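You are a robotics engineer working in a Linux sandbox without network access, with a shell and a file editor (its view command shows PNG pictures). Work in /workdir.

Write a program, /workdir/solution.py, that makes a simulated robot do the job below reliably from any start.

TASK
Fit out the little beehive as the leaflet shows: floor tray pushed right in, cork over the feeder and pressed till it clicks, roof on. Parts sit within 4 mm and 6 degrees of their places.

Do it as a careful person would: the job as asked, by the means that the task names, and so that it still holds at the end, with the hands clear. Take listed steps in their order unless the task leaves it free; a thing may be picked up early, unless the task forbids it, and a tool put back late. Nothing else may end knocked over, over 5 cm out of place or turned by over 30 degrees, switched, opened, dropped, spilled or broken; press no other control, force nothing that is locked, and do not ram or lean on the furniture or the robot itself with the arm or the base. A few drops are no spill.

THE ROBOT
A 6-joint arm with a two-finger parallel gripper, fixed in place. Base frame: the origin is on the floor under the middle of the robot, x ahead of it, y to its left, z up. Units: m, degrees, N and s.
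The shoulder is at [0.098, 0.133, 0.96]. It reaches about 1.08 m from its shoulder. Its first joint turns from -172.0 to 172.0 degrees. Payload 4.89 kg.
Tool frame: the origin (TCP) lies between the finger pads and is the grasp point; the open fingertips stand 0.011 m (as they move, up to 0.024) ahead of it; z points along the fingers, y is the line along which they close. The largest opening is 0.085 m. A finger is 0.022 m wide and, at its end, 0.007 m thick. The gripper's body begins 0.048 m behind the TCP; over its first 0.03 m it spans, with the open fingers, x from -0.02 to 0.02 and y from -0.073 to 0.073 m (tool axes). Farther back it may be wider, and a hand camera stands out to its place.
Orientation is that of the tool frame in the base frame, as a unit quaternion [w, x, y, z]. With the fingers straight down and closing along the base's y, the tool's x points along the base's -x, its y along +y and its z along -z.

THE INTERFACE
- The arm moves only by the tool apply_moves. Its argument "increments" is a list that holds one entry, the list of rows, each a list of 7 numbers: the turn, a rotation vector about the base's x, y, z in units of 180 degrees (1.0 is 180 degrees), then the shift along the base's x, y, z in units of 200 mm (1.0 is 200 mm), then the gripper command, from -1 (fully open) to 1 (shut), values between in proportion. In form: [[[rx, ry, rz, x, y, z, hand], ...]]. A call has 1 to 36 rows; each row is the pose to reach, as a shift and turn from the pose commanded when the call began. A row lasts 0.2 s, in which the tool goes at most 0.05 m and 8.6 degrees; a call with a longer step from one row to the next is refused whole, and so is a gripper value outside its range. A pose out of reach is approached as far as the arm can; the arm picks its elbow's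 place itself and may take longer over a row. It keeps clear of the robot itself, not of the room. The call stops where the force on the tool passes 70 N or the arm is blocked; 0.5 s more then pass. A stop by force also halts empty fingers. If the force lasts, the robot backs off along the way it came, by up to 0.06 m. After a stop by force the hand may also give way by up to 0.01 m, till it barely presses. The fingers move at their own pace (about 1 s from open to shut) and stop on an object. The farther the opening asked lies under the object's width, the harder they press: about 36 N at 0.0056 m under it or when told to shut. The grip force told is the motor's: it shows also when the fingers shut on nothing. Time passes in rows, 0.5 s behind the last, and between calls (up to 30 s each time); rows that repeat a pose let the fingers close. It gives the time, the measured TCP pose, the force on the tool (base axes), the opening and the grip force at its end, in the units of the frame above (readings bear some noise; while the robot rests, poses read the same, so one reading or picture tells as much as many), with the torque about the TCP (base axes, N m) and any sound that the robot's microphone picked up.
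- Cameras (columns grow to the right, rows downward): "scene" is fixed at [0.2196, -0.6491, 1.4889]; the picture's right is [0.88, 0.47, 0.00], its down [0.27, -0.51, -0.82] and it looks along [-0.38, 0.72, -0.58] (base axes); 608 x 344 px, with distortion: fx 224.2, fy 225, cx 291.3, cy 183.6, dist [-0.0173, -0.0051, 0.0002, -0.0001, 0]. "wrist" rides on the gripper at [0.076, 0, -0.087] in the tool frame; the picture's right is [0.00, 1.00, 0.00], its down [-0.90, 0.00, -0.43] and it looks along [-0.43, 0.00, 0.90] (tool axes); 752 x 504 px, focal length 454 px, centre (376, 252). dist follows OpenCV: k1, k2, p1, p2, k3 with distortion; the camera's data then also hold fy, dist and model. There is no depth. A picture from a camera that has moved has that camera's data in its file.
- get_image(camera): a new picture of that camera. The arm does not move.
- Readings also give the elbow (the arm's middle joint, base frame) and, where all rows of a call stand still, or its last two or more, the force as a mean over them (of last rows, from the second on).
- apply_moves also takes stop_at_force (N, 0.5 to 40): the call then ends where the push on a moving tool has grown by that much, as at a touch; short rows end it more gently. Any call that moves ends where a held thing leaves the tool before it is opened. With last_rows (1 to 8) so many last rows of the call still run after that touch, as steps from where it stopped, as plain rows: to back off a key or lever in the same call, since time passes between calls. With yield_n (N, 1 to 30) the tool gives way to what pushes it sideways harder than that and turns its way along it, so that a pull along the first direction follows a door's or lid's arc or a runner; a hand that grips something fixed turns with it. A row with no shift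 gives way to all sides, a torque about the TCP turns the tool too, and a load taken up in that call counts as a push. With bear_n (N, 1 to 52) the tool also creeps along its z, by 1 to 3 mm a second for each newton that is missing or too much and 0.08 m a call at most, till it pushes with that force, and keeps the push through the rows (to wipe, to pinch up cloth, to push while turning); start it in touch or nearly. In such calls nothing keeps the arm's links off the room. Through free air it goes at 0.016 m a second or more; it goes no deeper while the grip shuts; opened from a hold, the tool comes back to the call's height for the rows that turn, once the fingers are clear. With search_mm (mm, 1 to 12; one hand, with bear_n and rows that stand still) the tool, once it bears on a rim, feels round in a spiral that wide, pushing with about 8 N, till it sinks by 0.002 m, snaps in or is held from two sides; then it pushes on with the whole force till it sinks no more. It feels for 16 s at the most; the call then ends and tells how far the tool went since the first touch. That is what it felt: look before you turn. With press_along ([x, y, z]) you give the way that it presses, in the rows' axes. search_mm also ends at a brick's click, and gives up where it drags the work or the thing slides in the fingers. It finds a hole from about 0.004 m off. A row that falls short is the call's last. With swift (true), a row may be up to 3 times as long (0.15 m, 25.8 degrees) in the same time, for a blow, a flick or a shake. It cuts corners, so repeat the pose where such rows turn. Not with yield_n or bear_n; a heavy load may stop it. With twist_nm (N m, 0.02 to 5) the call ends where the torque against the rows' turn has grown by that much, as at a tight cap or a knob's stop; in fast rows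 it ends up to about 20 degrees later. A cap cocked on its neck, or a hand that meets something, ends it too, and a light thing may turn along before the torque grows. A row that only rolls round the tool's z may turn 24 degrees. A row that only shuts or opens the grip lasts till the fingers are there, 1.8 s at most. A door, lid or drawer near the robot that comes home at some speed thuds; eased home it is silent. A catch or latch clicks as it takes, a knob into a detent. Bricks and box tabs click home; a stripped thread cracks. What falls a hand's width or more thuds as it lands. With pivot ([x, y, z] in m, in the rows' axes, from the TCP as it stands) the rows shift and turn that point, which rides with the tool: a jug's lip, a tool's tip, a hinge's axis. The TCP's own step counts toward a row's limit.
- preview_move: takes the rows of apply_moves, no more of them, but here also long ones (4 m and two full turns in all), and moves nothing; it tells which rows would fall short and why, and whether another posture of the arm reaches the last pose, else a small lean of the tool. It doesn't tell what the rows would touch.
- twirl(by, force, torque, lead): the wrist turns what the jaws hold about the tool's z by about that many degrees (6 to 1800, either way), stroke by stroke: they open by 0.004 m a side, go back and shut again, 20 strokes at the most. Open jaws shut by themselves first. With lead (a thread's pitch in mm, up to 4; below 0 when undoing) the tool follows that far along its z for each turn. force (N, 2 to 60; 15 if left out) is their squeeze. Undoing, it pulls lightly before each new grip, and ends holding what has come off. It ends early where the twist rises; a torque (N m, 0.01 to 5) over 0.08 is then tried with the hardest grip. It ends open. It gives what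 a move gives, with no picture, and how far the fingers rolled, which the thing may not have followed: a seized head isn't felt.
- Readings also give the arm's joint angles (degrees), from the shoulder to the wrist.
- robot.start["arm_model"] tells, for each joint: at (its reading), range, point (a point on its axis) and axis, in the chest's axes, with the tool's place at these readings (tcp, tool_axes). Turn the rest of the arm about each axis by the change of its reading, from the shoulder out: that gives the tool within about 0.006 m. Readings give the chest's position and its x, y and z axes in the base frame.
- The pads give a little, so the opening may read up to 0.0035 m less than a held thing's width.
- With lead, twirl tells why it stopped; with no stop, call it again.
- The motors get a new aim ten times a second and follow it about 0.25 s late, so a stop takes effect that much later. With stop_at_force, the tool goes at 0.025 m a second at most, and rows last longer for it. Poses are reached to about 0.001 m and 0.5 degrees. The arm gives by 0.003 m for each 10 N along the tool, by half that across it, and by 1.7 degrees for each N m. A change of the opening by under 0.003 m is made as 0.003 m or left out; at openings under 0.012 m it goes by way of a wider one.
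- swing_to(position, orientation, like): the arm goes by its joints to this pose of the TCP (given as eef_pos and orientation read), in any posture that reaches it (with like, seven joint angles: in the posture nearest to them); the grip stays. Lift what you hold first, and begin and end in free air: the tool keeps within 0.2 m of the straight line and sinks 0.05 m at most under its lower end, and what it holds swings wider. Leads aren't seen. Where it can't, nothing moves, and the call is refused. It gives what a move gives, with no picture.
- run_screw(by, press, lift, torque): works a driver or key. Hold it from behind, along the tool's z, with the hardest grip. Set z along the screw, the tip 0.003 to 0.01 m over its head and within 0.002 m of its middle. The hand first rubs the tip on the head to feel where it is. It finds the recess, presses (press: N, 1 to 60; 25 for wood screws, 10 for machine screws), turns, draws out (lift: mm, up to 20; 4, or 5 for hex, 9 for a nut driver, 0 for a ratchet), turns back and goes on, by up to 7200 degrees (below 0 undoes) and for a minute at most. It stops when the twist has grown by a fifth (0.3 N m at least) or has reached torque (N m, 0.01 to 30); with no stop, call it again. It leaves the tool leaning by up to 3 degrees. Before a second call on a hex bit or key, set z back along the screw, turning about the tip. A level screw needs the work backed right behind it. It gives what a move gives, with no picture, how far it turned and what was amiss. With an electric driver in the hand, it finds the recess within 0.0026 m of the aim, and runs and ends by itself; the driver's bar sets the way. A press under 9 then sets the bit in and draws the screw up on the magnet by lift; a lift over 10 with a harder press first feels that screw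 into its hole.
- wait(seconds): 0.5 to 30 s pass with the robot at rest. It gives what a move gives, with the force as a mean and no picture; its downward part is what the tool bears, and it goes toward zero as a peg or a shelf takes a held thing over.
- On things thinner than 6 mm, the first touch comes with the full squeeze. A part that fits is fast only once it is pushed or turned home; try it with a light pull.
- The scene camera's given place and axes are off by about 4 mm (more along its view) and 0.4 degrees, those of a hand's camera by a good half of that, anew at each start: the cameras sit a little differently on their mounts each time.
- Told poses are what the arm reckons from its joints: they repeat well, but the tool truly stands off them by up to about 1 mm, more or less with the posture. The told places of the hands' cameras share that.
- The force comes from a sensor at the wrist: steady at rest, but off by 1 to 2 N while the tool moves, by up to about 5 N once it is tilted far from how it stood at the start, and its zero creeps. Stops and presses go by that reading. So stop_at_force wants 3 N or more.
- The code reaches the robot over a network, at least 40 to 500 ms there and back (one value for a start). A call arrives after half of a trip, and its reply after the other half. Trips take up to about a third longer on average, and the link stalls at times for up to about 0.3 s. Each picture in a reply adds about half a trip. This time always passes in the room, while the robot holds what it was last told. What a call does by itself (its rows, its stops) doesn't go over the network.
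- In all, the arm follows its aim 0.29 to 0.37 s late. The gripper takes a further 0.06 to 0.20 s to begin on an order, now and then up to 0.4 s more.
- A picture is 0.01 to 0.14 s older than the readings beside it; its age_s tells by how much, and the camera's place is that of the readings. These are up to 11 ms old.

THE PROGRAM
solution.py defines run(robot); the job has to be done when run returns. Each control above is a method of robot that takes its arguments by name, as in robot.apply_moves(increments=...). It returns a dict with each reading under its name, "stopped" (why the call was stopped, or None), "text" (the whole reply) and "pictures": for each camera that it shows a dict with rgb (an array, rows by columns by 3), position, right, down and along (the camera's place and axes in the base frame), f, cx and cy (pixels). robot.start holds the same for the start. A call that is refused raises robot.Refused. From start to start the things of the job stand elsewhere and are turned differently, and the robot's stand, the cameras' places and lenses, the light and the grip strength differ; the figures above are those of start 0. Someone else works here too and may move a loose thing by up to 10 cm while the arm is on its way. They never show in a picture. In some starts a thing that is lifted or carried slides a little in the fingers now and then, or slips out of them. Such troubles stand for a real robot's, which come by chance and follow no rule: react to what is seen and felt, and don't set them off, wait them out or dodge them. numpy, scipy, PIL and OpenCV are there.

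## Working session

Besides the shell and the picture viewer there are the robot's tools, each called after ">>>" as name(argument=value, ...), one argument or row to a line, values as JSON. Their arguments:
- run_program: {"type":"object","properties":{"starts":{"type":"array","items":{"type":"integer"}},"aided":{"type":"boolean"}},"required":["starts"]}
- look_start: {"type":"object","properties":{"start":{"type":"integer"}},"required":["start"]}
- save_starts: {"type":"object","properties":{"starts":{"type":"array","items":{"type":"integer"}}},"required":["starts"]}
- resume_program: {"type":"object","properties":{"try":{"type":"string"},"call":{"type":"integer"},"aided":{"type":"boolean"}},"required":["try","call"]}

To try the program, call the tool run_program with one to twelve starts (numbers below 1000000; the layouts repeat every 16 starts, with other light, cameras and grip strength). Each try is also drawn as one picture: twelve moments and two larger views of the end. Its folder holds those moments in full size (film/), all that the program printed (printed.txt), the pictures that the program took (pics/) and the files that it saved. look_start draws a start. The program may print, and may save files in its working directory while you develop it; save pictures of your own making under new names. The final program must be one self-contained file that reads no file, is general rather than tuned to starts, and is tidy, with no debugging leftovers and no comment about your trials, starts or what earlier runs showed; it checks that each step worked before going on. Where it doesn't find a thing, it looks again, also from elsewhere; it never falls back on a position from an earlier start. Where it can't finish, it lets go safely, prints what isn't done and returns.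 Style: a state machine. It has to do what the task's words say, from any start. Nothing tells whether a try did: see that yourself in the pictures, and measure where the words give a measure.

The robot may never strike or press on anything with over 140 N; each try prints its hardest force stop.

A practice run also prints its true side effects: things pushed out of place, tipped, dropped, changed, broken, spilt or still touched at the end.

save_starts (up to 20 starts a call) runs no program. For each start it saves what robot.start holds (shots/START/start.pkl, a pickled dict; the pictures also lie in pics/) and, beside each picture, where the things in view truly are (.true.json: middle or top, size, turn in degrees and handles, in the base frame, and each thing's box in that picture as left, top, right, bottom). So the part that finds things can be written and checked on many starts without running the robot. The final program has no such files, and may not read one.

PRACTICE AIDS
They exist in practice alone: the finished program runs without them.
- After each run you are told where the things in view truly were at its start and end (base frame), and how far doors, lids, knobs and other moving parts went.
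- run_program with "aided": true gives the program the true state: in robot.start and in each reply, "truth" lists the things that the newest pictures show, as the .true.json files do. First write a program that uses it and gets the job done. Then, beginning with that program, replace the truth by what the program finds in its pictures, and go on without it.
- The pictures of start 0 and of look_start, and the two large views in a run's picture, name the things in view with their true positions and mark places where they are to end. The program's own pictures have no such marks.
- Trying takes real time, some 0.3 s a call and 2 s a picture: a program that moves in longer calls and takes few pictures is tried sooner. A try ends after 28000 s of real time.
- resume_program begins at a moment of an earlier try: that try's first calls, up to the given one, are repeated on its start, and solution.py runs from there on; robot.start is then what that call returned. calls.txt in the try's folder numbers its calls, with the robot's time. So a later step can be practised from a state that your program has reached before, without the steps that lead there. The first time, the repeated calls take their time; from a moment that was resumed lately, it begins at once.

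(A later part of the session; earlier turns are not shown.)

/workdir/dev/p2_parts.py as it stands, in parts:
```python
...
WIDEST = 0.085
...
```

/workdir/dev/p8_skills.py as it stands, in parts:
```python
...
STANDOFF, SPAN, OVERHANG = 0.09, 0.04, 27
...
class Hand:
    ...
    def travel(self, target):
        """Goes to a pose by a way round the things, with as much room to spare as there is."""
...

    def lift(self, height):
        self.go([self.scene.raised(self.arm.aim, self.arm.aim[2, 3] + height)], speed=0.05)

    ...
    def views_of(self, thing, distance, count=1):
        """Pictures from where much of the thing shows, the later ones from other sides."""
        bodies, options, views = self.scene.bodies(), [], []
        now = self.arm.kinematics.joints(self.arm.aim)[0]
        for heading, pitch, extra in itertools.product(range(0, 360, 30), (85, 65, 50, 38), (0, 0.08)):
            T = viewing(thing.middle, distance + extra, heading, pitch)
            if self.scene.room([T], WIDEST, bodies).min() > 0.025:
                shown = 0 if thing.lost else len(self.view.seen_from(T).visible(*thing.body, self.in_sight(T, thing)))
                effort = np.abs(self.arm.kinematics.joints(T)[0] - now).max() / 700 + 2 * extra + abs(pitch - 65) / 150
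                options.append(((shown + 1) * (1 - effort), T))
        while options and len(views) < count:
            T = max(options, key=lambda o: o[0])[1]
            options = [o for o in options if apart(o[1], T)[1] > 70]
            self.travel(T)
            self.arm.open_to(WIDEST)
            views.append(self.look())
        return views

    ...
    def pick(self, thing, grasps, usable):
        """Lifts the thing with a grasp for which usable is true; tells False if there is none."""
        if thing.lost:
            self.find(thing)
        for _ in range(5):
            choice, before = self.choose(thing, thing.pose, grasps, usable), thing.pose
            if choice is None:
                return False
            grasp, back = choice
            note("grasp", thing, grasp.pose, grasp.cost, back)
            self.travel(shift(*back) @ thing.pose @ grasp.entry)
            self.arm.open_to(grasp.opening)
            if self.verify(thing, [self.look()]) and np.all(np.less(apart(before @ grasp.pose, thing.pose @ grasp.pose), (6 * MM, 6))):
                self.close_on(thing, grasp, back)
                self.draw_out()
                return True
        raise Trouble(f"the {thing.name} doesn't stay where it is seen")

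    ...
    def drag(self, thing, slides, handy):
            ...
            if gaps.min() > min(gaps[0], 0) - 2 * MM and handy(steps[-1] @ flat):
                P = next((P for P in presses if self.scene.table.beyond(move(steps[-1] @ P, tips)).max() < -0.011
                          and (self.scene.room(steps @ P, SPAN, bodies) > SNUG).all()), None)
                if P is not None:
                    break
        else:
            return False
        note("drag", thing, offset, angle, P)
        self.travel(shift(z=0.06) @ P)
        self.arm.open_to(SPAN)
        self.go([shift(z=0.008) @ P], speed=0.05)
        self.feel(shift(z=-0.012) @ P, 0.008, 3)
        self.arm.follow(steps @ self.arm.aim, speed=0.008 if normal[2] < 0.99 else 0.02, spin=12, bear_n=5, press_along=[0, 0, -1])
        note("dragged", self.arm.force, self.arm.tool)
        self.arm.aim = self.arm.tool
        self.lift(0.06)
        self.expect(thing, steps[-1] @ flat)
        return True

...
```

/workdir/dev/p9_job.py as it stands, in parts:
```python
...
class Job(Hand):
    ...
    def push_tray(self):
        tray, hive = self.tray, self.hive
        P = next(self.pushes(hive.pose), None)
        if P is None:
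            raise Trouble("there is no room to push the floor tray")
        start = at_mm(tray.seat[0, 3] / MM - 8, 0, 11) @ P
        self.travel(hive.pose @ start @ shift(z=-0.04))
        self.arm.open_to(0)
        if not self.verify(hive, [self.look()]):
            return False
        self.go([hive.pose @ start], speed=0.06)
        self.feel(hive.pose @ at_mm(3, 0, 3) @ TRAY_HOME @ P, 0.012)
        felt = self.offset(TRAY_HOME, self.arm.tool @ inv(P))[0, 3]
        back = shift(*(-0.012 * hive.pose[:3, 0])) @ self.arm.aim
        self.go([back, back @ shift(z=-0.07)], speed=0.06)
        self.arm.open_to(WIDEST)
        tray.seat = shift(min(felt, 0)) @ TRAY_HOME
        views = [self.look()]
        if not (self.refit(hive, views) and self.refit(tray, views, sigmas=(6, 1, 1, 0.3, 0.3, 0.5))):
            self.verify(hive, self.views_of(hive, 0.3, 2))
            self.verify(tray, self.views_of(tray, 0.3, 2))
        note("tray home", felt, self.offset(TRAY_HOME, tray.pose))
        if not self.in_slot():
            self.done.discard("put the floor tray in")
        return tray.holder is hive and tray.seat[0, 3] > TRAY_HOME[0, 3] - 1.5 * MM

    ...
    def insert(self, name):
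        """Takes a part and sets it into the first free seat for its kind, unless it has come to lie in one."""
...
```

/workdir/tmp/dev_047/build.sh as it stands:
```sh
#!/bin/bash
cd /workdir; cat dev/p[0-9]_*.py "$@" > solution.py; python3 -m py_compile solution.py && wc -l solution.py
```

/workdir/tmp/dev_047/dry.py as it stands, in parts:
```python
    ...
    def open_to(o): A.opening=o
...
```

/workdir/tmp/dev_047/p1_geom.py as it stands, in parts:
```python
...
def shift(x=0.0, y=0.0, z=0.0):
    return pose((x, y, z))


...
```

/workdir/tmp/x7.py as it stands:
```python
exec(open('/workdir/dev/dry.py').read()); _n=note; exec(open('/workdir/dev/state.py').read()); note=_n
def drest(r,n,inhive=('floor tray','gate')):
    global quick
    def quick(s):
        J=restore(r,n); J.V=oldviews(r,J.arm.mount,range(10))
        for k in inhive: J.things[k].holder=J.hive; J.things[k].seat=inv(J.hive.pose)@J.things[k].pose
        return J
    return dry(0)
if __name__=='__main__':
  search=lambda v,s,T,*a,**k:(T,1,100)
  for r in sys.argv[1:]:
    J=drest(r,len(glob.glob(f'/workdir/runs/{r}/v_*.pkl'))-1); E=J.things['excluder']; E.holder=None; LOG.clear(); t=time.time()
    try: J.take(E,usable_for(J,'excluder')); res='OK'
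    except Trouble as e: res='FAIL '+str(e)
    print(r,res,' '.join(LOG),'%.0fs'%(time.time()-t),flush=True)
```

```bash
cd /workdir && cat dev/p4_arm.py
```

```text
# ---------------------------------------------------------------- the arm

class Kinematics:
    """The arm's joints for tool poses and back, in the elbow-up posture. Angles are in degrees."""

    UPPER, FORE, SIDE, WRIST, HAND = 0.425, 0.392, 0.134, 0.1, 0.242
    BULK = np.array([(0, 0, -125, 45), (82, 0, -100, 14), (0, -45, -55, 42), (0, 45, -55, 42), (0, 0, 5, 50)]) * MM
    LEAN_BACK = ((20, 27, 37, 53, 68, 85, 102, 124), (-64, -21, -17, -14, -14, -9, -2, 8))

    def __init__(self, start):
        model = start["arm_model"]
        self.shoulder = np.array(start["chest position"]) + model["point"][0]
        limits = np.delete(np.array(model["range"], float), 2, axis=0)
        self.low = np.maximum(limits[:, 0], [-124, -64, 2, -64, 14, -180])
        self.high = np.minimum(limits[:, 1], [124, 112, 156, 219, 166, 180])
        self.spare, self.barred = np.array([4, 4, 11, 4, 4, 4]), []

    def joints(self, poses, at_ease=False):
        """Joint angles for a stack of poses; NaN where one is out of reach or, if asked, close to being so."""
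        poses = np.asarray(poses).reshape(-1, 4, 4)
        ahead, across = poses[:, :3, 2], poses[:, :3, 0]
        w = poses[:, :3, 3] - self.HAND * ahead - self.shoulder
        with np.errstate(invalid="ignore"):
            base = np.arctan2(w[:, 1], w[:, 0]) - np.arcsin(self.SIDE / np.hypot(w[:, 0], w[:, 1]))
            out = np.stack([np.cos(base), np.sin(base), 0 * base], 1)
            swing = np.arccos(np.clip(np.sum(ahead * np.cross(Z, out), 1), -1, 1))
            pitch = np.pi / 2 - np.arctan2(np.sum(ahead * out, 1), -ahead[:, 2])
            offset = out * np.sin(pitch)[:, None] + Z * np.cos(pitch)[:, None]
            r, h = np.sum(w * out, 1) - self.WRIST * np.sin(pitch), w[:, 2] - self.WRIST * np.cos(pitch)
            elbow = np.arccos((r * r + h * h - self.UPPER ** 2 - self.FORE ** 2) / (2 * self.UPPER * self.FORE))
            lift = np.arctan2(r, h) - np.arctan2(self.FORE * np.sin(elbow), self.UPPER + self.FORE * np.cos(elbow))
            roll = np.arctan2(np.sum(np.cross(-offset, across) * ahead, 1), np.sum(-offset * across, 1))
            q = np.degrees(np.stack([base, lift, elbow, lift + elbow + np.pi / 2 - pitch, swing, roll], 1))
            q[~(np.minimum(q - self.low, self.high - q) >= self.spare * at_ease).all(1)] = np.nan
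            q[(self.own_gap(q) < 0.012 + 0.01 * at_ease) | (q[:, 1] < np.interp(q[:, 0], *self.LEAN_BACK) + 2 * at_ease)] = np.nan
            for centre, radius in self.barred:
                q[np.linalg.norm(q - centre, axis=1) < radius] = np.nan
        return q

    def bar(self, way, reached):
        """Keeps clear from now on of the postures just beyond the pose at which the robot gave up on this way."""
        q = self.joints(way)
        gaps = np.nan_to_num(np.linalg.norm(q - self.joints(reached), axis=1), nan=np.inf)
        beyond = [i for i in range(np.argmin(gaps) + 1, len(q)) if 3 < gaps[i] < 30]
        self.barred += [(q[i], 0.8 * gaps[i]) for i in beyond[:3]]

    def own_gap(self, q):
        """How far the hand is from the forearm, the upper arm and the robot's column."""
        knee, fore, first, _, poses = self.links(q)
        centres = self.BULK[:, :3] @ poses[:, :3, :3].transpose(0, 2, 1) + poses[:, None, :3, 3]
        side, shoulder, gaps = first - fore, np.broadcast_to(self.shoulder, knee.shape), []
        for a, b, radius in ((knee, fore, 0.06), (shoulder + side, knee + side, 0.08), (shoulder - Z, shoulder, 0.13)):
            along, offsets = (b - a)[:, None], centres - a[:, None]
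            t = np.clip(np.sum(offsets * along, 2) / np.sum(along * along, 2), 0, 1)
            gaps.append(np.linalg.norm(offsets - t[..., None] * along, axis=2) - self.BULK[:, 3] - radius)
        return np.min(gaps, (0, 2))

    def reaches(self, poses, at_ease=True):
        """Whether the arm can pass through these poses one after the other."""
        q = self.joints(poses, at_ease)
        return not np.isnan(q).any() and (len(q) < 2 or np.abs(np.diff(q, axis=0)).max() < 40)

    def links(self, q):
        """Elbow, end of the forearm, the two wrist points and the tool's poses for a stack of joint angles."""
        base, lift, elbow, bend, swing, roll = np.radians(np.atleast_2d(q)).T
        out = np.stack([np.cos(base), np.sin(base), 0 * base], 1)
        side = np.cross(Z, out)

        def leaning(angle):
            return out * np.sin(angle)[:, None] + Z * np.cos(angle)[:, None]

        pitch = lift + elbow + np.pi / 2 - bend
        knee = self.shoulder + self.UPPER * leaning(lift)
        fore = knee + self.FORE * leaning(lift + elbow)
        first = fore + self.SIDE * side
        second = first + self.WRIST * leaning(pitch)
        ahead = leaning(pitch + np.pi / 2) * np.sin(swing)[:, None] + side * np.cos(swing)[:, None]
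        across = -leaning(pitch) * np.cos(roll)[:, None] - np.cross(ahead, leaning(pitch)) * np.sin(roll)[:, None]
        poses = np.tile(np.eye(4), (len(base), 1, 1))
        poses[:, :3] = np.stack([across, np.cross(ahead, across), ahead, second + self.HAND * ahead], 2)
        return knee, fore, first, second, poses

    def spheres(self, q):
        """Spheres (x, y, z, radius) along the forearm and the wrist, for a stack of joint angles."""
        knee, fore, first, second, _ = self.links(q)
        runs = ((knee, fore, (0.3, 0.45, 0.6, 0.72, 0.84, 0.94)), (fore, first, (-0.1, 0.25, 0.6, 0.95)),
                (first, second, (0.3, 0.65, 1.05)))
        centres = np.stack([a + (b - a) * t for a, b, ts in runs for t in ts], 1)
        return np.concatenate([centres, np.full(centres.shape[:2] + (1,), 0.046)], 2)


def straight(A, B, step=0.012, degrees=5.0):
    """Poses along the straight way from A to B, both included."""
    distance, angle = apart(A, B)
    return [blend(A, B, t) for t in np.linspace(0, 1, 2 + int(max(distance / step, angle / degrees)))]


def pointing(heading, lean=0.0, roll=0.0):
    """A tool pose that points down, leaning toward the heading; without roll, the camera stands behind it."""
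    return turn(Z, heading) @ turn(Y, 180 - lean) @ turn(Z, roll)


def viewing(target, distance, heading, pitch):
    """The tool pose from which the camera sees the target along this heading and pitch."""
    camera = shift(*target) @ turn(Z, heading) @ turn(Y, 90 + pitch) @ turn(Z, 90) @ shift(z=-distance)
    u, _, vt = np.linalg.svd(CAMERA[:3, :3])
    return camera @ inv(pose(CAMERA[:3, 3], u @ vt))


class Arm:
    """Moves the robot. It keeps the latest readings, and the pose last commanded as its aim."""

    def __init__(self, robot):
        self.robot, self.mount = robot, Mount()
        self.kinematics = Kinematics(robot.start)
        self.grip, self.clicked, self.random = -1.0, False, np.random.default_rng(0)
        self.read(robot.start)
        self.aim = self.tool

    def read(self, reply):
        self.reply = reply
        w, *xyz = reply["orientation"]
        self.tool = pose(reply["eef_pos"], Rotation.from_quat([*xyz, w]).as_matrix())
        self.opening = float(np.clip(reply["opening"], 0, WIDEST + MM))
        self.clicked |= any(sound in str(reply.get("heard")) for sound in ("snap", "click"))
        self.force = np.array(reply.get("mean force", reply["force"]), float)
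        return reply

    def run(self, poses, **options):
        """Goes through the poses, one a row; tells why it was stopped, or None."""
        for first in range(0, len(poses), 36):
            part = poses[first:first + 36]
            rows = [[*(rotvec(T[:3, :3] @ self.aim[:3, :3].T) / np.pi), *((T[:3, 3] - self.aim[:3, 3]) / 0.2), self.grip]
                    for T in part]
            stopped = self.read(self.robot.apply_moves(increments=[np.array(rows, float).tolist()], **options))["stopped"]
            if stopped:
                passed = [T for a, b in zip([self.aim] + part, part) for T in straight(a, b, 0.2 * MM, 1)]
                nearest = min(passed, key=lambda T: np.dot(apart(T, self.tool), (1, MM)))
                self.aim = nearest if "row's line" in stopped else self.tool
                return stopped
            if "out of reach" in self.reply["text"]:
                self.kinematics.bar([self.aim] + part, self.tool)
                self.aim = self.tool
                return "out of reach"
            self.aim = part[-1]
        return None

    def follow(self, way, speed=0.2, spin=38.0, **options):
        """Goes along a way of poses at about this speed (m/s and degrees/s), easing in and out if it is fast."""
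        way, fast = [self.aim] + list(way), speed > 0.05
        costs = [max(d / speed, a / spin) + 1e-9 for d, a in map(apart, way, way[1:])]
        times = np.r_[0, np.cumsum(costs)]
        pace = np.ones(int(np.ceil(times[-1] / 0.2)) + fast)
        pace[[0, -1]] = 0.5 if fast else 1
        poses = []
        for t in np.cumsum(pace) / pace.sum() * times[-1]:
            i = min(np.searchsorted(times, t, "right") - 1, len(costs) - 1)
            poses.append(blend(way[i], way[i + 1], (t - times[i]) / costs[i]))
        stopped = self.run(poses + poses[-1:] * fast, **options)
        if fast and not stopped:
            self.aim = blend(self.aim, self.tool, 0.4)
        return stopped

    def settle(self, target, points, tolerance, weights=(1, 1, 0.3)):
        """Comes to a pose in free air anew until these points of the tool frame stand within the tolerance.

        The arm leaves out small corrections, but each fresh approach ends a little differently.
        """
        for tries in range(12):
            error = move(self.tool, points) - move(target, points)
            if np.linalg.norm(error * weights, axis=1).max() < tolerance * (1 + 0.07 * tries):
                break
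            self.aim = blend(self.aim, self.tool, 1 / (tries + 2))
            signs = self.random.choice((-1, 1), 5)
            aside = pose(target[:3, 3] + np.r_[signs[:2], 1] * 1.3 * MM, (turn(signs[2:], 0.9) @ target)[:3, :3])
            self.run([aside, target, target])
        note("settle", tries, np.abs(error).max(0) * 1000)
        self.aim = target

    def open_to(self, opening):
        grip, self.grip = self.grip, float(np.clip(1 - 2 * opening / WIDEST, -1, 1))
        if grip != self.grip:
            self.run([self.aim])

    def picture(self):
        return View(self.robot.get_image(camera="wrist")["pictures"]["wrist"], self.tool, self.opening, self.mount)
```

```bash
cd /workdir && cat > tmp/e.py <<'E'
import sys; sys.path.insert(0,'dev'); from ed import *
sub('p8_skills.py','''    def lift(self, height):''','''    def visit(self, target, opening):
        """Takes the empty hand to a pose and this opening, by a way with the fingers no wider than they need be."""
        if opening < self.arm.opening:
            self.arm.open_to(opening)
        self.travel(target)
        self.arm.open_to(opening)

    def lift(self, height):''')
sub('p8_skills.py','''            self.travel(T)
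            self.arm.open_to(WIDEST)
''','''            self.visit(T, WIDEST)
''')
sub('p8_skills.py','''            self.travel(shift(*back) @ thing.pose @ grasp.entry)
            self.arm.open_to(grasp.opening)
''','''            self.visit(shift(*back) @ thing.pose @ grasp.entry, grasp.opening)
''')
sub('p8_skills.py','''        self.travel(shift(z=0.06) @ P)
        self.arm.open_to(SPAN)
''','''        self.visit(shift(z=0.06) @ P, SPAN)
''')
sub('p9_job.py','''        self.travel(hive.pose @ start @ shift(z=-0.04))
        self.arm.open_to(0)
''','''        self.visit(hive.pose @ start @ shift(z=-0.04), 0.0)
''')
E
python3 tmp/e.py; python3 tmp/x7.py 048_start15 047_start1; dev/build.sh dev/dbg.py
```

```text
048_start15 OK drag:excl(158,-40) drag:excl(208,0) clear:crow grasp:crow(0.0) lay:crow clear:hive grasp:hive(0.0) drag:excl(300,25) drag:excl(178,27) grasp:excl(0.9) lay:excl lay:excl lay:excl 36s
047_start1 FAIL the excluder doesn't come to lie so that it can be taken clear:roof grasp:roof(0.3) lay:roof drag:excl(150,-2) drag:excl(75,-0) drag:excl(64,-0) drag:excl(127,0) drag:excl(57,40) clear:roof clear:hive grasp:hive(0.0) drag:excl(75,-40) drag:excl(76,-25) drag:excl(96,25) drag:excl(148,0) grasp:excl(0.9) lay:excl 56s
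2619 solution.py
```

>>> run_program(
  starts=[158,159,160,161,162,163,164,165,166,167,168,169],
  aided=true,
)

```text
start 158: the program ran to its end; ended at 814 s after 334 calls; force stops 0; side effects: none; picture: runs/049_start158/film.png
truly, at the start (base frame, m): hive body middle [0.64, 0.191, 0.813], turned 52.0 degrees; floor tray middle [0.413, 0.349, 0.754], turned -42.0 degrees; entrance gate middle [0.652, -0.091, 0.745], turned -76.0 degrees; queen excluder middle [0.795, -0.095, 0.803], turned -52.0 degrees; feeder middle [0.35, 0.581, 0.792], turned 48.0 degrees; comb frame middle [0.69, 0.039, 0.798], turned -52.0 degrees; comb frame middle [0.716, 0.006, 0.798], turned -52.0 degrees; comb frame middle [0.742, -0.027, 0.798], turned -52.0 degrees; comb frame middle [0.768, -0.06, 0.798], turned -52.0 degrees; crown board middle [0.509, 0.465, 0.751], turned -43.0 degrees; hive roof middle [0.966, 0.019, 0.778], turned -45.0 degrees; cork middle [0.878, -0.273, 0.75], turned 133.0 degrees
truly, at the end (base frame, m): hive body middle [0.635, 0.214, 0.813], turned 67.0 degrees; floor tray middle [0.611, 0.197, 0.762], turned 67.0 degrees; hive roof middle [0.622, 0.22, 0.908], turned -113.0 degrees
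The hive is fitted out.

start 159: the program ran to its end; ended at 852 s after 375 calls; force stops 0; side effects: none; picture: runs/049_start159/film.png
truly, at the start (base frame, m): hive body middle [0.678, 0.178, 0.813], turned 130.0 degrees; floor tray middle [0.47, 0.33, 0.754], turned -105.0 degrees; entrance gate middle [1.032, -0.191, 0.745], turned 63.0 degrees; queen excluder middle [0.877, -0.116, 0.803], turned -42.0 degrees; feeder middle [0.316, 0.456, 0.792], turned -31.0 degrees; comb frame middle [0.751, -0.001, 0.798], turned -42.0 degrees; comb frame middle [0.782, -0.029, 0.798], turned -42.0 degrees; comb frame middle [0.813, -0.058, 0.798], turned -42.0 degrees; comb frame middle [0.844, -0.086, 0.798], turned -42.0 degrees; crown board middle [0.591, 0.493, 0.751], turned -48.0 degrees; hive roof middle [1.103, 0.057, 0.778], turned -137.0 degrees; cork middle [0.953, -0.279, 0.75], turned -34.0 degrees; frame holder middle [0.814, -0.058, 0.754], turned -42.0 degrees
truly, at the end (base frame, m): hive body middle [0.693, 0.196, 0.813], turned 70.0 degrees; floor tray middle [0.67, 0.179, 0.762], turned 70.0 degrees; hive roof middle [0.68, 0.201, 0.908], turned -110.0 degrees
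While trying to put the crown board in: the crown board slipped out of the fingers.
The hive is fitted out.

start 160: the program ran to its end; ended at 1053 s after 417 calls; force stops 0; side effects: none; picture: runs/049_start160/film.png
truly, at the start (base frame, m): hive body middle [0.678, 0.342, 0.813], turned -145.0 degrees; floor tray middle [0.457, 0.458, 0.754], turned -175.0 degrees; entrance gate middle [1.038, 0.057, 0.745], turned 47.0 degrees; queen excluder middle [0.81, 0.032, 0.803], turned -45.0 degrees; feeder middle [0.298, 0.607, 0.792], turned 149.0 degrees; comb frame middle [0.689, 0.152, 0.798], turned -45.0 degrees; comb frame middle [0.719, 0.122, 0.798], turned -45.0 degrees; comb frame middle [0.749, 0.093, 0.798], turned -45.0 degrees; comb frame middle [0.779, 0.063, 0.798], turned -45.0 degrees; crown board middle [0.528, 0.697, 0.751], turned 134.0 degrees; hive roof middle [0.908, 0.194, 0.778], turned 137.0 degrees; cork middle [0.852, -0.119, 0.75], turned 36.0 degrees
truly, at the end (base frame, m): hive body middle [0.693, 0.375, 0.813], turned 65.0 degrees; floor tray middle [0.669, 0.359, 0.762], turned 65.0 degrees; hive roof middle [0.679, 0.381, 0.908], turned 65.0 degrees; leaflet middle [0.898, 0.567, 0.873], turned -47.0 degrees
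While trying to put the excluder in: the excluder slipped out of the fingers.
While trying to put the frame 3 in: the frame 3 slipped out of the fingers.
The hive is fitted out.

start 161: the program ran to its end; ended at 841 s after 379 calls; force stops 0; side effects: none; picture: runs/049_start161/film.png
truly, at the start (base frame, m): hive body middle [0.69, 0.246, 0.813], turned -42.0 degrees; floor tray middle [0.418, 0.422, 0.754], turned -82.0 degrees; entrance gate middle [0.957, -0.17, 0.745], turned 42.0 degrees; queen excluder middle [0.874, -0.048, 0.803], turned -43.0 degrees; feeder middle [0.292, 0.615, 0.792], turned 101.0 degrees; comb frame middle [0.75, 0.067, 0.798], turned -43.0 degrees; comb frame middle [0.78, 0.039, 0.798], turned -43.0 degrees; comb frame middle [0.811, 0.01, 0.798], turned -43.0 degrees; comb frame middle [0.842, -0.018, 0.798], turned -43.0 degrees; crown board middle [0.587, 0.533, 0.751], turned -45.0 degrees; hive roof middle [0.972, 0.12, 0.778], turned -44.0 degrees; cork middle [1.065, -0.104, 0.75], turned 36.0 degrees; frame holder middle [0.812, 0.01, 0.754], turned -43.0 degrees
truly, at the end (base frame, m): hive body middle [0.69, 0.246, 0.813], turned -42.0 degrees; floor tray middle [0.681, 0.273, 0.762], turned -42.0 degrees; entrance gate middle [0.605, 0.232, 0.802], turned -42.0 degrees; hive roof middle [0.7, 0.256, 0.908], turned -42.0 degrees; leaflet middle [0.847, 0.584, 0.873], turned -52.0 degrees
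While trying to put the frame 4 in: the frame 4 slipped out of the fingers.
The hive is fitted out.

start 162: the program ran to its end; ended at 885 s after 416 calls; force stops 0; side effects: none; picture: runs/049_start162/film.png
truly, at the start (base frame, m): hive body middle [0.525, 0.225, 0.813], turned -132.0 degrees; floor tray middle [0.318, 0.373, 0.754], turned -57.0 degrees; entrance gate middle [0.84, -0.232, 0.745], turned 137.0 degrees; queen excluder middle [0.71, -0.056, 0.803], turned -52.0 degrees; feeder middle [0.192, 0.641, 0.792], turned 75.0 degrees; comb frame middle [0.605, 0.078, 0.798], turned -52.0 degrees; comb frame middle [0.631, 0.045, 0.798], turned -52.0 degrees; comb frame middle [0.657, 0.012, 0.798], turned -52.0 degrees; comb frame middle [0.683, -0.021, 0.798], turned -52.0 degrees; crown board middle [0.435, 0.57, 0.751], turned 147.0 degrees; hive roof middle [0.864, 0.104, 0.778], turned -36.0 degrees; cork middle [0.959, -0.121, 0.75], turned -171.0 degrees; frame holder middle [0.658, 0.011, 0.754], turned -52.0 degrees; leaflet middle [0.831, 0.493, 0.873], turned -40.0 degrees
truly, at the end (base frame, m): hive body middle [0.595, 0.25, 0.813], turned -28.0 degrees; floor tray middle [0.581, 0.275, 0.762], turned -28.0 degrees; entrance gate middle [0.516, 0.216, 0.802], turned -28.0 degrees; hive roof middle [0.602, 0.262, 0.908], turned -29.0 degrees; leaflet middle [0.831, 0.493, 0.873], turned -40.0 degrees
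While trying to put the frame 1 in: the frame 1 slipped out of the fingers.
The hive is fitted out.

start 163: the program ran to its end; ended at 669 s after 325 calls; force stops 0; side effects: none; picture: runs/049_start163/film.png
truly, at the start (base frame, m): hive body middle [0.673, 0.097, 0.813], turned -48.0 degrees; floor tray middle [0.445, 0.264, 0.754], turned 74.0 degrees; entrance gate middle [0.984, -0.328, 0.745], turned -30.0 degrees; queen excluder middle [0.865, -0.196, 0.803], turned -47.0 degrees; feeder middle [0.429, 0.542, 0.792], turned -99.0 degrees; comb frame middle [0.749, -0.071, 0.798], turned -47.0 degrees; comb frame middle [0.778, -0.102, 0.798], turned -47.0 degrees; comb frame middle [0.806, -0.133, 0.798], turned -47.0 degrees; comb frame middle [0.835, -0.164, 0.798], turned -47.0 degrees; crown board middle [0.588, 0.409, 0.751], turned -49.0 degrees; hive roof middle [1.046, -0.008, 0.778], turned 45.0 degrees; cork middle [0.871, -0.299, 0.75], turned 108.0 degrees
truly, at the end (base frame, m): hive body middle [0.674, 0.097, 0.813], turned -47.0 degrees; entrance gate middle [0.588, 0.091, 0.802], turned -47.0 degrees; hive roof middle [0.683, 0.107, 0.908], turned 132.0 degrees; frame holder middle [0.807, -0.133, 0.754], turned -47.0 degrees; gate holder middle [0.958, -0.215, 0.753], turned 45.0 degrees
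The hive is fitted out.

start 164: the program ran to its end; ended at 985 s after 411 calls; force stops 0; side effects: none; picture: runs/049_start164/film.png
truly, at the start (base frame, m): hive body middle [0.658, 0.134, 0.813], turned 38.0 degrees; floor tray middle [0.407, 0.249, 0.754], turned -117.0 degrees; entrance gate middle [0.995, -0.172, 0.745], turned 44.0 degrees; queen excluder middle [0.794, -0.183, 0.803], turned -44.0 degrees; feeder middle [0.405, 0.514, 0.792], turned 9.0 degrees; comb frame middle [0.672, -0.065, 0.798], turned -44.0 degrees; comb frame middle [0.702, -0.094, 0.798], turned -44.0 degrees; comb frame middle [0.732, -0.123, 0.798], turned -44.0 degrees; comb frame middle [0.763, -0.152, 0.798], turned -44.0 degrees; crown board middle [0.57, 0.392, 0.751], turned 139.0 degrees; hive roof middle [0.888, 0.006, 0.778], turned -45.0 degrees; cork middle [0.929, -0.293, 0.75], turned 81.0 degrees; frame holder middle [0.733, -0.124, 0.754], turned -44.0 degrees
truly, at the end (base frame, m): hive body middle [0.673, 0.151, 0.813], turned 53.0 degrees; floor tray middle [0.647, 0.14, 0.762], turned 53.0 degrees; entrance gate middle [0.695, 0.068, 0.802], turned 53.0 degrees; hive roof middle [0.661, 0.159, 0.908], turned 53.0 degrees; leaflet middle [0.861, 0.401, 0.873], turned -49.0 degrees
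While trying to put the gate in: the gate slipped out of the fingers.
While trying to put the frame 4 in: the frame 4 slipped out of the fingers.
While trying to put the frame 4 in: the frame 4 can't be taken.
The hive is fitted out.

start 165: the program ran to its end; ended at 679 s after 323 calls; force stops 0; side effects: none; picture: runs/049_start165/film.png
truly, at the start (base frame, m): hive body middle [0.692, 0.183, 0.813], turned -49.0 degrees; floor tray middle [0.448, 0.37, 0.754], turned 130.0 degrees; entrance gate middle [0.965, -0.221, 0.753], turned 35.0 degrees; queen excluder middle [0.888, -0.111, 0.803], turned -44.0 degrees; feeder middle [0.399, 0.608, 0.792], turned 107.0 degrees; comb frame middle [0.766, 0.008, 0.798], turned -44.0 degrees; comb frame middle [0.796, -0.021, 0.798], turned -44.0 degrees; comb frame middle [0.826, -0.051, 0.798], turned -44.0 degrees; comb frame middle [0.856, -0.08, 0.798], turned -44.0 degrees; crown board middle [0.589, 0.491, 0.751], turned -37.0 degrees; hive roof middle [0.979, 0.041, 0.778], turned -45.0 degrees; cork middle [0.858, -0.229, 0.75], turned 95.0 degrees
truly, at the end (base frame, m): hive body middle [0.692, 0.183, 0.813], turned -49.0 degrees; entrance gate middle [0.607, 0.179, 0.802], turned -49.0 degrees; hive roof middle [0.704, 0.193, 0.908], turned -49.0 degrees; frame holder middle [0.828, -0.052, 0.754], turned -44.0 degrees
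The hive is fitted out.

start 166: the program ran to its end; ended at 852 s after 363 calls; force stops 0; side effects: none; picture: runs/049_start166/film.png
truly, at the start (base frame, m): hive body middle [0.607, 0.196, 0.813], turned -127.0 degrees; floor tray middle [0.399, 0.319, 0.754], turned 129.0 degrees; entrance gate middle [0.928, -0.134, 0.751], turned 30.0 degrees; queen excluder middle [0.778, -0.098, 0.803], turned -37.0 degrees; feeder middle [0.311, 0.517, 0.792], turned 20.0 degrees; comb frame middle [0.643, 0.005, 0.798], turned -37.0 degrees; comb frame middle [0.676, -0.021, 0.798], turned -37.0 degrees; comb frame middle [0.71, -0.046, 0.798], turned -37.0 degrees; comb frame middle [0.743, -0.071, 0.798], turned -37.0 degrees; crown board middle [0.476, 0.577, 0.751], turned -35.0 degrees; hive roof middle [0.987, -0.011, 0.778], turned 138.0 degrees; cork middle [0.864, -0.277, 0.75], turned 71.0 degrees
truly, at the end (base frame, m): hive body middle [0.652, 0.169, 0.813], turned -37.0 degrees; entrance gate middle [0.57, 0.147, 0.802], turned -37.0 degrees; hive roof middle [0.662, 0.181, 0.908], turned 143.0 degrees; leaflet middle [0.86, 0.452, 0.873], turned -39.0 degrees; frame holder middle [0.713, -0.048, 0.754], turned -37.0 degrees
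While trying to put the feeder in: the fingers missed the feeder.
The hive is fitted out.

start 167: the program ran to its end; ended at 1990 s after 754 calls; force stops 0; side effects: none; picture: runs/049_start167/film.png
truly, at the start (base frame, m): hive body middle [0.574, 0.202, 0.813], turned 69.0 degrees; floor tray middle [0.309, 0.388, 0.754], turned 98.0 degrees; entrance gate middle [0.836, -0.215, 0.745], turned 54.0 degrees; queen excluder middle [0.774, -0.074, 0.803], turned -45.0 degrees; feeder middle [0.202, 0.518, 0.792], turned 124.0 degrees; comb frame middle [0.654, 0.046, 0.798], turned -45.0 degrees; comb frame middle [0.684, 0.016, 0.798], turned -45.0 degrees; comb frame middle [0.713, -0.013, 0.798], turned -45.0 degrees; comb frame middle [0.743, -0.043, 0.798], turned -45.0 degrees; crown board middle [0.485, 0.499, 0.751], turned -36.0 degrees; hive roof middle [0.855, 0.084, 0.778], turned -44.0 degrees; cork middle [0.943, -0.086, 0.75], turned 158.0 degrees; frame holder middle [0.714, -0.014, 0.754], turned -45.0 degrees
truly, at the end (base frame, m): hive body middle [0.587, 0.221, 0.813], turned 69.0 degrees; floor tray middle [0.564, 0.204, 0.762], turned 69.0 degrees; entrance gate middle [0.63, 0.147, 0.802], turned 68.0 degrees; hive roof middle [0.573, 0.227, 0.908], turned -112.0 degrees; frame holder middle [0.703, 0.017, 0.754], turned -37.0 degrees; gate holder middle [0.852, -0.109, 0.753], turned 45.0 degrees
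While trying to put the gate in: the fingers missed the gate.
While trying to put the excluder in: the excluder slipped out of the fingers.
While trying to put the excluder in: the excluder doesn't go in.
While trying to put the excluder in: the excluder has fallen over.
While trying to put the excluder in: the arm was stopped: out of reach.
While trying to put the excluder in: the arm was stopped: out of reach.
While trying to put the excluder in: the arm was stopped: out of reach.
While trying to put the excluder in: the excluder slipped out of the fingers.
While trying to put the excluder in: the arm was stopped: out of reach.
While trying to put the excluder in: the arm was stopped: out of reach.
While trying to put the roof on: the roof slipped out of the fingers.
The hive is fitted out.

start 168: the program ran to its end; ended at 1195 s after 449 calls; force stops 0; side effects: none; picture: runs/049_start168/film.png
truly, at the start (base frame, m): hive body middle [0.512, 0.167, 0.813], turned -130.0 degrees; floor tray middle [0.335, 0.323, 0.754], turned 163.0 degrees; entrance gate middle [0.821, -0.231, 0.751], turned -64.0 degrees; queen excluder middle [0.702, -0.132, 0.803], turned -54.0 degrees; feeder middle [0.214, 0.47, 0.792], turned -51.0 degrees; comb frame middle [0.602, 0.006, 0.798], turned -54.0 degrees; comb frame middle [0.627, -0.028, 0.798], turned -54.0 degrees; comb frame middle [0.651, -0.062, 0.798], turned -54.0 degrees; comb frame middle [0.676, -0.096, 0.798], turned -54.0 degrees; crown board middle [0.48, 0.466, 0.751], turned -40.0 degrees; hive roof middle [0.839, 0.064, 0.778], turned -43.0 degrees; cork middle [0.723, -0.221, 0.75], turned 133.0 degrees; leaflet middle [0.793, 0.449, 0.873], turned -44.0 degrees
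truly, at the end (base frame, m): hive body middle [0.574, 0.194, 0.813], turned 65.0 degrees; floor tray middle [0.55, 0.179, 0.762], turned 65.0 degrees; hive roof middle [0.561, 0.202, 0.908], turned -115.0 degrees; leaflet middle [0.793, 0.449, 0.873], turned -44.0 degrees
While trying to put the feeder in: the feeder slipped out of the fingers.
While trying to put the feeder in: the feeder slipped out of the fingers.
While trying to put the frame 1 in: the frame 1 slipped out of the fingers.
While trying to put the roof on: the fingers missed the roof.
The hive is fitted out.

start 169: the program ran to its end; ended at 748 s after 327 calls; force stops 0; side effects: none; picture: runs/049_start169/film.png
truly, at the start (base frame, m): hive body middle [0.673, 0.188, 0.813], turned 74.0 degrees; floor tray middle [0.4, 0.324, 0.754], turned -79.0 degrees; entrance gate middle [1.047, -0.279, 0.745], turned 134.0 degrees; queen excluder middle [0.838, -0.134, 0.803], turned -42.0 degrees; feeder middle [0.392, 0.581, 0.792], turned -102.0 degrees; comb frame middle [0.71, -0.021, 0.798], turned -42.0 degrees; comb frame middle [0.742, -0.049, 0.798], turned -42.0 degrees; comb frame middle [0.773, -0.077, 0.798], turned -42.0 degrees; comb frame middle [0.805, -0.105, 0.798], turned -42.0 degrees; crown board middle [0.63, 0.507, 0.751], turned 52.0 degrees; hive roof middle [0.951, 0.01, 0.778], turned -41.0 degrees; cork middle [0.77, -0.224, 0.75], turned -168.0 degrees
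truly, at the end (base frame, m): hive body middle [0.673, 0.188, 0.813], turned 74.0 degrees; floor tray middle [0.652, 0.169, 0.762], turned 74.0 degrees; hive roof middle [0.659, 0.192, 0.908], turned -106.0 degrees
The hive is fitted out.
```

```bash
cd /workdir; rm -rf tmp/dev_049; cp -r dev tmp/dev_049; python3 dev/judge.py 049 | awk 'NF>2'; sed -n '/STATE put the excluder/,/STATE put the feeder/p' runs/049_start167/log.txt | cut -c1-190 | grep -v "refit\|anyhow\|proof\|settle\|near\|^ \[\|sight" | head -120
```

```text
#126 v42 t339 STATE put the excluder in
#126 v42 t339 grasp excluder [0.0 7.0 119.4|127.3 -127.3 0.0] 0 [-0.   -0.    0.09]
#133 v44 t352 grip excluder 0.0044 19.2 [-0.55  0.27  0.96]
#133 v44 t352 draw out [0.0 0.0 40.0|0.0 0.0 0.0]
#134 v44 t355    reply stopped in row 9: the held thing left the tool; the commanded pose is now the measured one [-0.2  0.  -0.3] 
#134 v44 t355 TROUBLE the excluder slipped out of the fingers
#135 v44 t359 STATE put the excluder in
#150 v51 t416 found excluder [776.9 -75.4 768.0|0.1 -0.0 -45.2]
#154 v53 t454 grasp excluder [0.0 7.0 119.4|127.3 -127.3 0.0] 0 [-0.   -0.    0.09]
#161 v55 t468 grip excluder 0.004 20 [ 0.37 -0.24  0.32]
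#161 v55 t468 draw out [0.0 0.0 25.0|0.0 0.0 0.0]
#163 v56 t470 hold excluder 0.8469 168 [0.3 0.1 -0.6|0.0 -0.3 -0.0]
#165 v57 t477 hold excluder 0.4201 166 [1.2 -0.5 1.5|-0.3 0.3 -0.1]
#172 v57 t490 lowered excluder [-0.0 -0.1 113.2|0.3 0.1 0.0]
#175 v58 t494 hold excluder 0.4496 166 [1.1 -0.6 1.3|-0.2 0.3 -0.1]
#177 v58 t500 lowered excluder [0.2 -0.1 112.8|-0.0 -0.2 -0.0]
#180 v59 t503 hold excluder 0.4682 168 [0.9 -0.5 0.6|0.5 0.1 -0.4]
#186 v59 t515 lowered excluder [1.6 0.4 113.4|-0.0 -0.2 0.0]
#189 v60 t518 hold excluder 0.4409 166 [1.6 -0.3 0.8|0.8 0.1 -0.3]
#193 v60 t527 lowered excluder [-0.9 -0.9 113.2|0.1 0.1 0.0]
#196 v61 t530 hold excluder 0.4522 166 [1.3 -0.2 0.7|0.7 0.1 -0.3]
#204 v61 t545 lowered excluder [0.4 -0.3 113.1|0.1 0.2 0.0]
#207 v62 t548 hold excluder 0.4626 166 [1.5 -0.3 0.7|0.7 0.0 -0.3]
#215 v62 t562 lowered excluder [-1.0 0.1 113.1|0.1 0.1 -0.4]
#218 v63 t566 hold excluder 0.4403 166 [1.3 -0.2 0.9|0.8 0.1 -0.4]
#222 v63 t575 lowered excluder [0.4 -1.6 112.9|0.1 0.2 -0.2]
#225 v64 t578 hold excluder 0.4517 166 [1.2 -0.3 0.6|0.8 0.0 -0.2]
#228 v64 t585 lowered excluder [-0.2 0.1 113.6|-0.3 -0.3 0.1]
#231 v65 t589 hold excluder 0.4645 166 [1.7 -0.3 0.6|0.7 -0.0 -0.3]
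#238 v65 t602 lowered excluder [2.0 -0.3 113.6|-0.2 -0.0 0.1]
#241 v66 t605 hold excluder 0.4094 166 [1.7 -0.2 0.7|-0.2 -0.0 0.1]
#247 v66 t617 lowered excluder [-1.5 -0.5 113.1|-0.0 0.2 0.1]
#250 v67 t620 hold excluder 0.4253 167 [1.1 -0.2 0.7|1.0 0.1 -0.1]
#254 v67 t629 lowered excluder [1.6 0.2 113.4|-0.3 -0.1 0.1]
#257 v68 t632 hold excluder 0.446 167 [1.2 -0.3 0.6|1.0 0.0 -0.2]
#265 v68 t647 lowered excluder [-0.7 -1.8 111.5|-0.1 0.0 0.2]
#268 v69 t651 hold excluder 0.4308 168 [1.2 -0.1 0.6|0.7 0.0 -0.2]
#275 v69 t664 lowered excluder [1.8 -1.5 113.0|0.1 -0.1 0.2]
#278 v70 t667 hold excluder 0.4188 166 [1.7 -0.3 0.5|0.9 -0.1 -0.4]
#287 v70 t682 lowered excluder [-1.2 1.6 119.7|0.1 0.0 0.1]
#288 v70 t684 TROUBLE the excluder doesn't go in
#294 v70 t702 STATE put the excluder in
#309 v77 t759 found excluder [778.7 -70.0 762.5|-9.0 -21.8 -44.4]
#313 v79 t797 grasp excluder [0.0 -7.0 119.4|127.3 127.3 0.0] 2.333 [ 0.006 -0.006  0.09 ]
#320 v81 t810 grip excluder 0.0105 22.6 [ 0.95 -1.28  0.42]
#320 v81 t810 draw out [1.6 -1.9 54.9|0.0 0.0 0.0]
#322 v82 t814 hold excluder 0.2278 272 [-0.1 -0.2 -0.4|0.8 -0.1 -2.0]
#322 v82 t814 lay excluder [400.0 320.0 740.0|0.0 0.0 0.0] [0.0 -7.0 119.4|127.3 127.3 0.0]
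#327 v82 t835 grip excluder 0 18.6 [-0.05 -0.25  0.2 ]
#328 v82 t836 TROUBLE the excluder has fallen over
#329 v82 t841 STATE put the excluder in
#344 v89 t889 found excluder [324.7 322.6 741.6|-0.2 90.2 -0.9]
#360 v97 t951 lane [[0.343 0.212]
#360 v97 t951 drag excluder [-0.038 -0.11 ] -44.55 [381.2 327.9 768.2|129.9 109.0 -17.1]
#365 v97 t974 dragged [0.9 3.3 5.2] [348.5 215.7 768.5|165.8 53.2 -21.8]
#371 v99 t985 grasp excluder [0.0 -68.5 66.4|-100.8 -100.8 -41.8] 1.285 [ 0.003 -0.09  -0.   ]
#373 v99 t996    reply  [ 0.8 -6.3  1.5] {'out of reach, approached as far as the arm can': "row 28 (row 28: the arm would meet the robot's body; short by 0.004 m and 0.0 degrees)"}
#373 v99 t996 TROUBLE the arm was stopped: out of reach
#374 v99 t1000 STATE put the excluder in
#379 v101 t1011 grasp excluder [0.0 -68.5 66.4|-100.8 -100.8 -41.8] 1.285 [ 0.003 -0.09  -0.   ]
#383 v102 t1023    reply  [ 0.9 -5.7  1.3] {'out of reach, approached as far as the arm can': "row 1 (row 1: the arm would meet the robot's body; short by 0.01 m and 0.0 degrees)"}
#383 v102 t1023 TROUBLE the arm was stopped: out of reach
#384 v102 t1027 STATE put the excluder in
#389 v104 t1039 grasp excluder [0.0 -68.5 66.4|-100.8 100.8 41.8] 1.285 [ 0.003 -0.09   0.001]
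#393 v105 t1050    reply  [ 0.8 -6.1  1.3] {'out of reach, approached as far as the arm can': "row 2 (row 2: the arm would meet the robot's body; short by 0.021 m and 0.0 degrees)"}
#393 v105 t1050 TROUBLE the arm was stopped: out of reach
#394 v105 t1055 STATE put the excluder in
#399 v107 t1067 grasp excluder [0.0 -59.7 69.1|-111.6 111.6 27.8] 1.582 [ 0.029 -0.085  0.   ]
#406 v109 t1084 grip excluder 0.004 19.1 [ 1.55 -4.81  1.51]
#406 v109 t1084 draw out [0.0 0.0 40.0|0.0 0.0 0.0]
#408 v110 t1087 hold excluder 0.8516 58 [-0.2 -0.2 -0.0|0.1 0.0 0.6]
#408 v110 t1087 lay excluder [400.0 320.0 740.0|0.0 0.0 0.0] [0.0 7.0 119.4|127.3 -127.3 0.0]
#413 v110 t1108 grip excluder 0.004 19.1 [ 0.67 -0.41 -0.46]
#414 v111 t1108 draw out [0.0 0.0 25.0|0.0 0.0 0.0]
#416 v112 t1110 hold excluder 0.8997 168 [0.2 0.2 0.2|-0.1 0.0 0.0]
#417 v112 t1113    reply stopped in row 4: the held thing left the tool; the commanded pose is now the measured one [ 0.7 -0.6 -0.3] 
#417 v112 t1113 TROUBLE the excluder slipped out of the fingers
#418 v112 t1117 STATE put the excluder in
#433 v119 t1170 found excluder [396.1 342.4 742.1|8.7 90.3 -8.8]
#437 v121 t1208 lane [[0.378 0.176]
#437 v121 t1208 drag excluder [-0.073 -0.155] -33.89 [451.6 337.4 768.3|129.9 109.0 -17.1]
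#443 v121 t1236 dragged [1.9 2.9 3.8] [382.0 180.5 768.3|159.1 67.7 -20.8]
#449 v123 t1247 grasp excluder [0.0 -70.2 104.8|-85.2 -85.2 -57.4] 1.428 [-0.033 -0.084 -0.001]
#451 v123 t1258    reply  [ 0.1 -6.6  2.8] {'out of reach, approached as far as the arm can': "row 30 (row 30: the arm would meet the robot's body; short by 0.006 m and 0.0 degrees)"}
#451 v123 t1258 TROUBLE the arm was stopped: out of reach
#452 v123 t1262 STATE put the excluder in
#457 v125 t1275 grasp excluder [0.0 -70.2 104.8|-85.2 85.2 57.4] 1.428 [-0.033 -0.084 -0.001]
#459 v125 t1284    reply  [-0.3 -6.8  2. ] {'out of reach, approached as far as the arm can': "row 21 (row 21: the arm would meet the robot's body; short by 0.006 m and 0.0 degrees)"}
#459 v125 t1284 TROUBLE the arm was stopped: out of reach
#460 v125 t1288 STATE put the excluder in
#465 v127 t1301 grasp excluder [0.0 -68.5 66.4|-100.8 -100.8 -41.8] 1.285 [ 0.002 -0.09  -0.001]
#473 v129 t1321 grip excluder 0.004 19.5 [ 0.84 -6.42  2.68]
#473 v129 t1321 draw out [-11.6 11.6 36.5|0.0 0.0 0.0]
#475 v130 t1324 hold excluder 0.8664 76 [0.1 0.1 -0.1|-0.3 -0.2 0.1]
#475 v130 t1324 lay excluder [400.0 320.0 740.0|0.0 0.0 180.0] [0.0 -7.0 119.4|127.3 127.3 0.0]
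#481 v130 t1353 grip excluder 0.004 19.4 [-0.13 -0.15  0.42]
#482 v131 t1353 draw out [0.0 0.0 25.0|0.0 0.0 0.0]
#484 v132 t1355 hold excluder 0.9526 168 [-0.1 -0.1 -0.1|0.2 -0.0 -0.2]
#486 v133 t1360 hold excluder 0.6924 168 [0.2 -0.1 0.0|0.3 0.1 -0.2]
#497 v133 t1386 lowered excluder [-0.2 0.3 -0.3|0.1 0.1 -0.2]
#500 v134 t1390 sits excluder True [-0.4 -0.1 -1.1|0.1 -0.0 -0.3]
#500 v134 t1390 STATE put the feeder in
```

```bash
cd /workdir && cat dev/judge.py | head -50; python3 dev/judge.py 049 | head -20; grep -h "meet the robot's body" runs/*/log.txt | wc -l; grep -l "meet the robot's body" runs/*/log.txt; grep -n "meet the robot's body" -B12 runs/049_start167/replies.txt | grep "eef_pos\|orientation\|joint angles\|body" | cut -c1-200
```

```text
# judge.py PREFIX.. : last seen true offsets of the parts in the hive's frame (aided runs)
import sys,glob,pickle,os,numpy as np
N={'floor tray':[(-23.5,15,-51)],'entrance gate':[(None,)],'queen excluder':[(45,15,8)],'feeder':[(80.9,15,5)],'comb frame':[(x,15,14) for x in(-88.7,-53,-17.3,18.4)],'crown board':[(0,15,77)],'cork':[(81,15,76)],'hive roof':[(0,15,95)]}
N['entrance gate']=[(-52.5,-66.5,-11)]
for R in sorted(r for a in sys.argv[1:] for r in glob.glob(f'/workdir/runs/{a}*')):
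    last={}
    for f in sorted(glob.glob(R+'/v_*.pkl')):
        d=pickle.load(open(f,'rb')); ts=d['truth'] or []; h=[t for t in ts if t['name']=='hive body']
        if not h: continue
        h=h[0]; a=np.radians(h['yaw']); M=np.array([[np.cos(a),np.sin(a),0],[-np.sin(a),np.cos(a),0],[0,0,1]])
        for t in ts:
            if t['name'] in N:
                p=M@(np.array(t['centre'])-h['centre'])*1000; e=p-np.array(N[t['name']]); i=np.linalg.norm(e,axis=1).argmin()
                if np.linalg.norm(e[i])<15 or t['name']!='comb frame':
                    last[t['name'][-5:]+(str(i) if t['name']=='comb frame' else '')]=(e[i],0 if t['name']=='cork' else (t['yaw']-h['yaw']+90)%180-90,t.get('tilt',0))
    worst=max(last.items(),key=lambda kv:np.linalg.norm(kv[1][0])) if last else None
    print(os.path.basename(R),len(last),' '.join('%s %s %d/%d'%(k.strip(),np.round(e).astype(int),y,tl) for k,(e,y,tl) in last.items() if np.linalg.norm(e)>2.3 or abs(y)>2 or tl>2))
    for k,(e,y,tl) in last.items():
        if np.linalg.norm(e)<4: globals().setdefault('A',{}).setdefault(k,[]).append(np.r_[e,y])
if os.environ.get('M'):
    np.set_printoptions(precision=2,suppress=True)
    for k,a in A.items(): print(k,len(a),np.mean(a,0),np.std(a,0))
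049_start158 11 
049_start159 11 
049_start160 11 
049_start161 11 
049_start162 11 
049_start163 11 
049_start164 11 
049_start165 11 
049_start166 11 
049_start167 11 
049_start168 11 
049_start169 11 
33
runs/025_start52/log.txt
runs/025_start55/log.txt
runs/025_start58/log.txt
runs/036_start123/log.txt
runs/049_start167/log.txt
3320-eef_pos: [0.3069, 0.0651, 0.7434]
3321-orientation: [0.709, -0.705, -0.014, 0.013]
3326-joint angles: [-60.1, 50.3, 0.0, 136.4, 96.3, 62.3, 89.7]
3328:out of reach, approached as far as the arm can: row 28 (row 28: the arm would meet the robot's body; short by 0.004 m and 0.0 degrees)
3407-eef_pos: [0.308, 0.0654, 0.742]
3408-orientation: [0.709, -0.705, -0.014, 0.012]
3413-joint angles: [-60.0, 50.5, 0.0, 136.2, 96.4, 62.1, 89.8]
3415:out of reach, approached as far as the arm can: row 1 (row 1: the arm would meet the robot's body; short by 0.01 m and 0.0 degrees)
3494-eef_pos: [0.3082, 0.0734, 0.7423]
3495-orientation: [-0.014, -0.014, 0.709, 0.705]
3500-joint angles: [-59.0, 50.1, 0.0, 137.2, 97.7, 61.2, -89.8]
3502:out of reach, approached as far as the arm can: row 2 (row 2: the arm would meet the robot's body; short by 0.021 m and 0.0 degrees)
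3987-eef_pos: [0.3336, 0.0098, 0.7649]
3988-orientation: [0.701, -0.688, 0.139, -0.127]
3993-joint angles: [-77.6, 47.2, 0.0, 141.7, 97.9, 56.0, 90.6]
3995:out of reach, approached as far as the arm can: row 30 (row 30: the arm would meet the robot's body; short by 0.006 m and 0.0 degrees)
4062-eef_pos: [0.335, 0.0092, 0.7651]
4063-orientation: [0.127, 0.139, 0.69, 0.699]
4068-joint angles: [-77.4, 47.0, 0.0, 141.6, 97.8, 55.7, -89.3]
4070:out of reach, approached as far as the arm can: row 21 (row 21: the arm would meet the robot's body; short by 0.006 m and 0.0 degrees)
```

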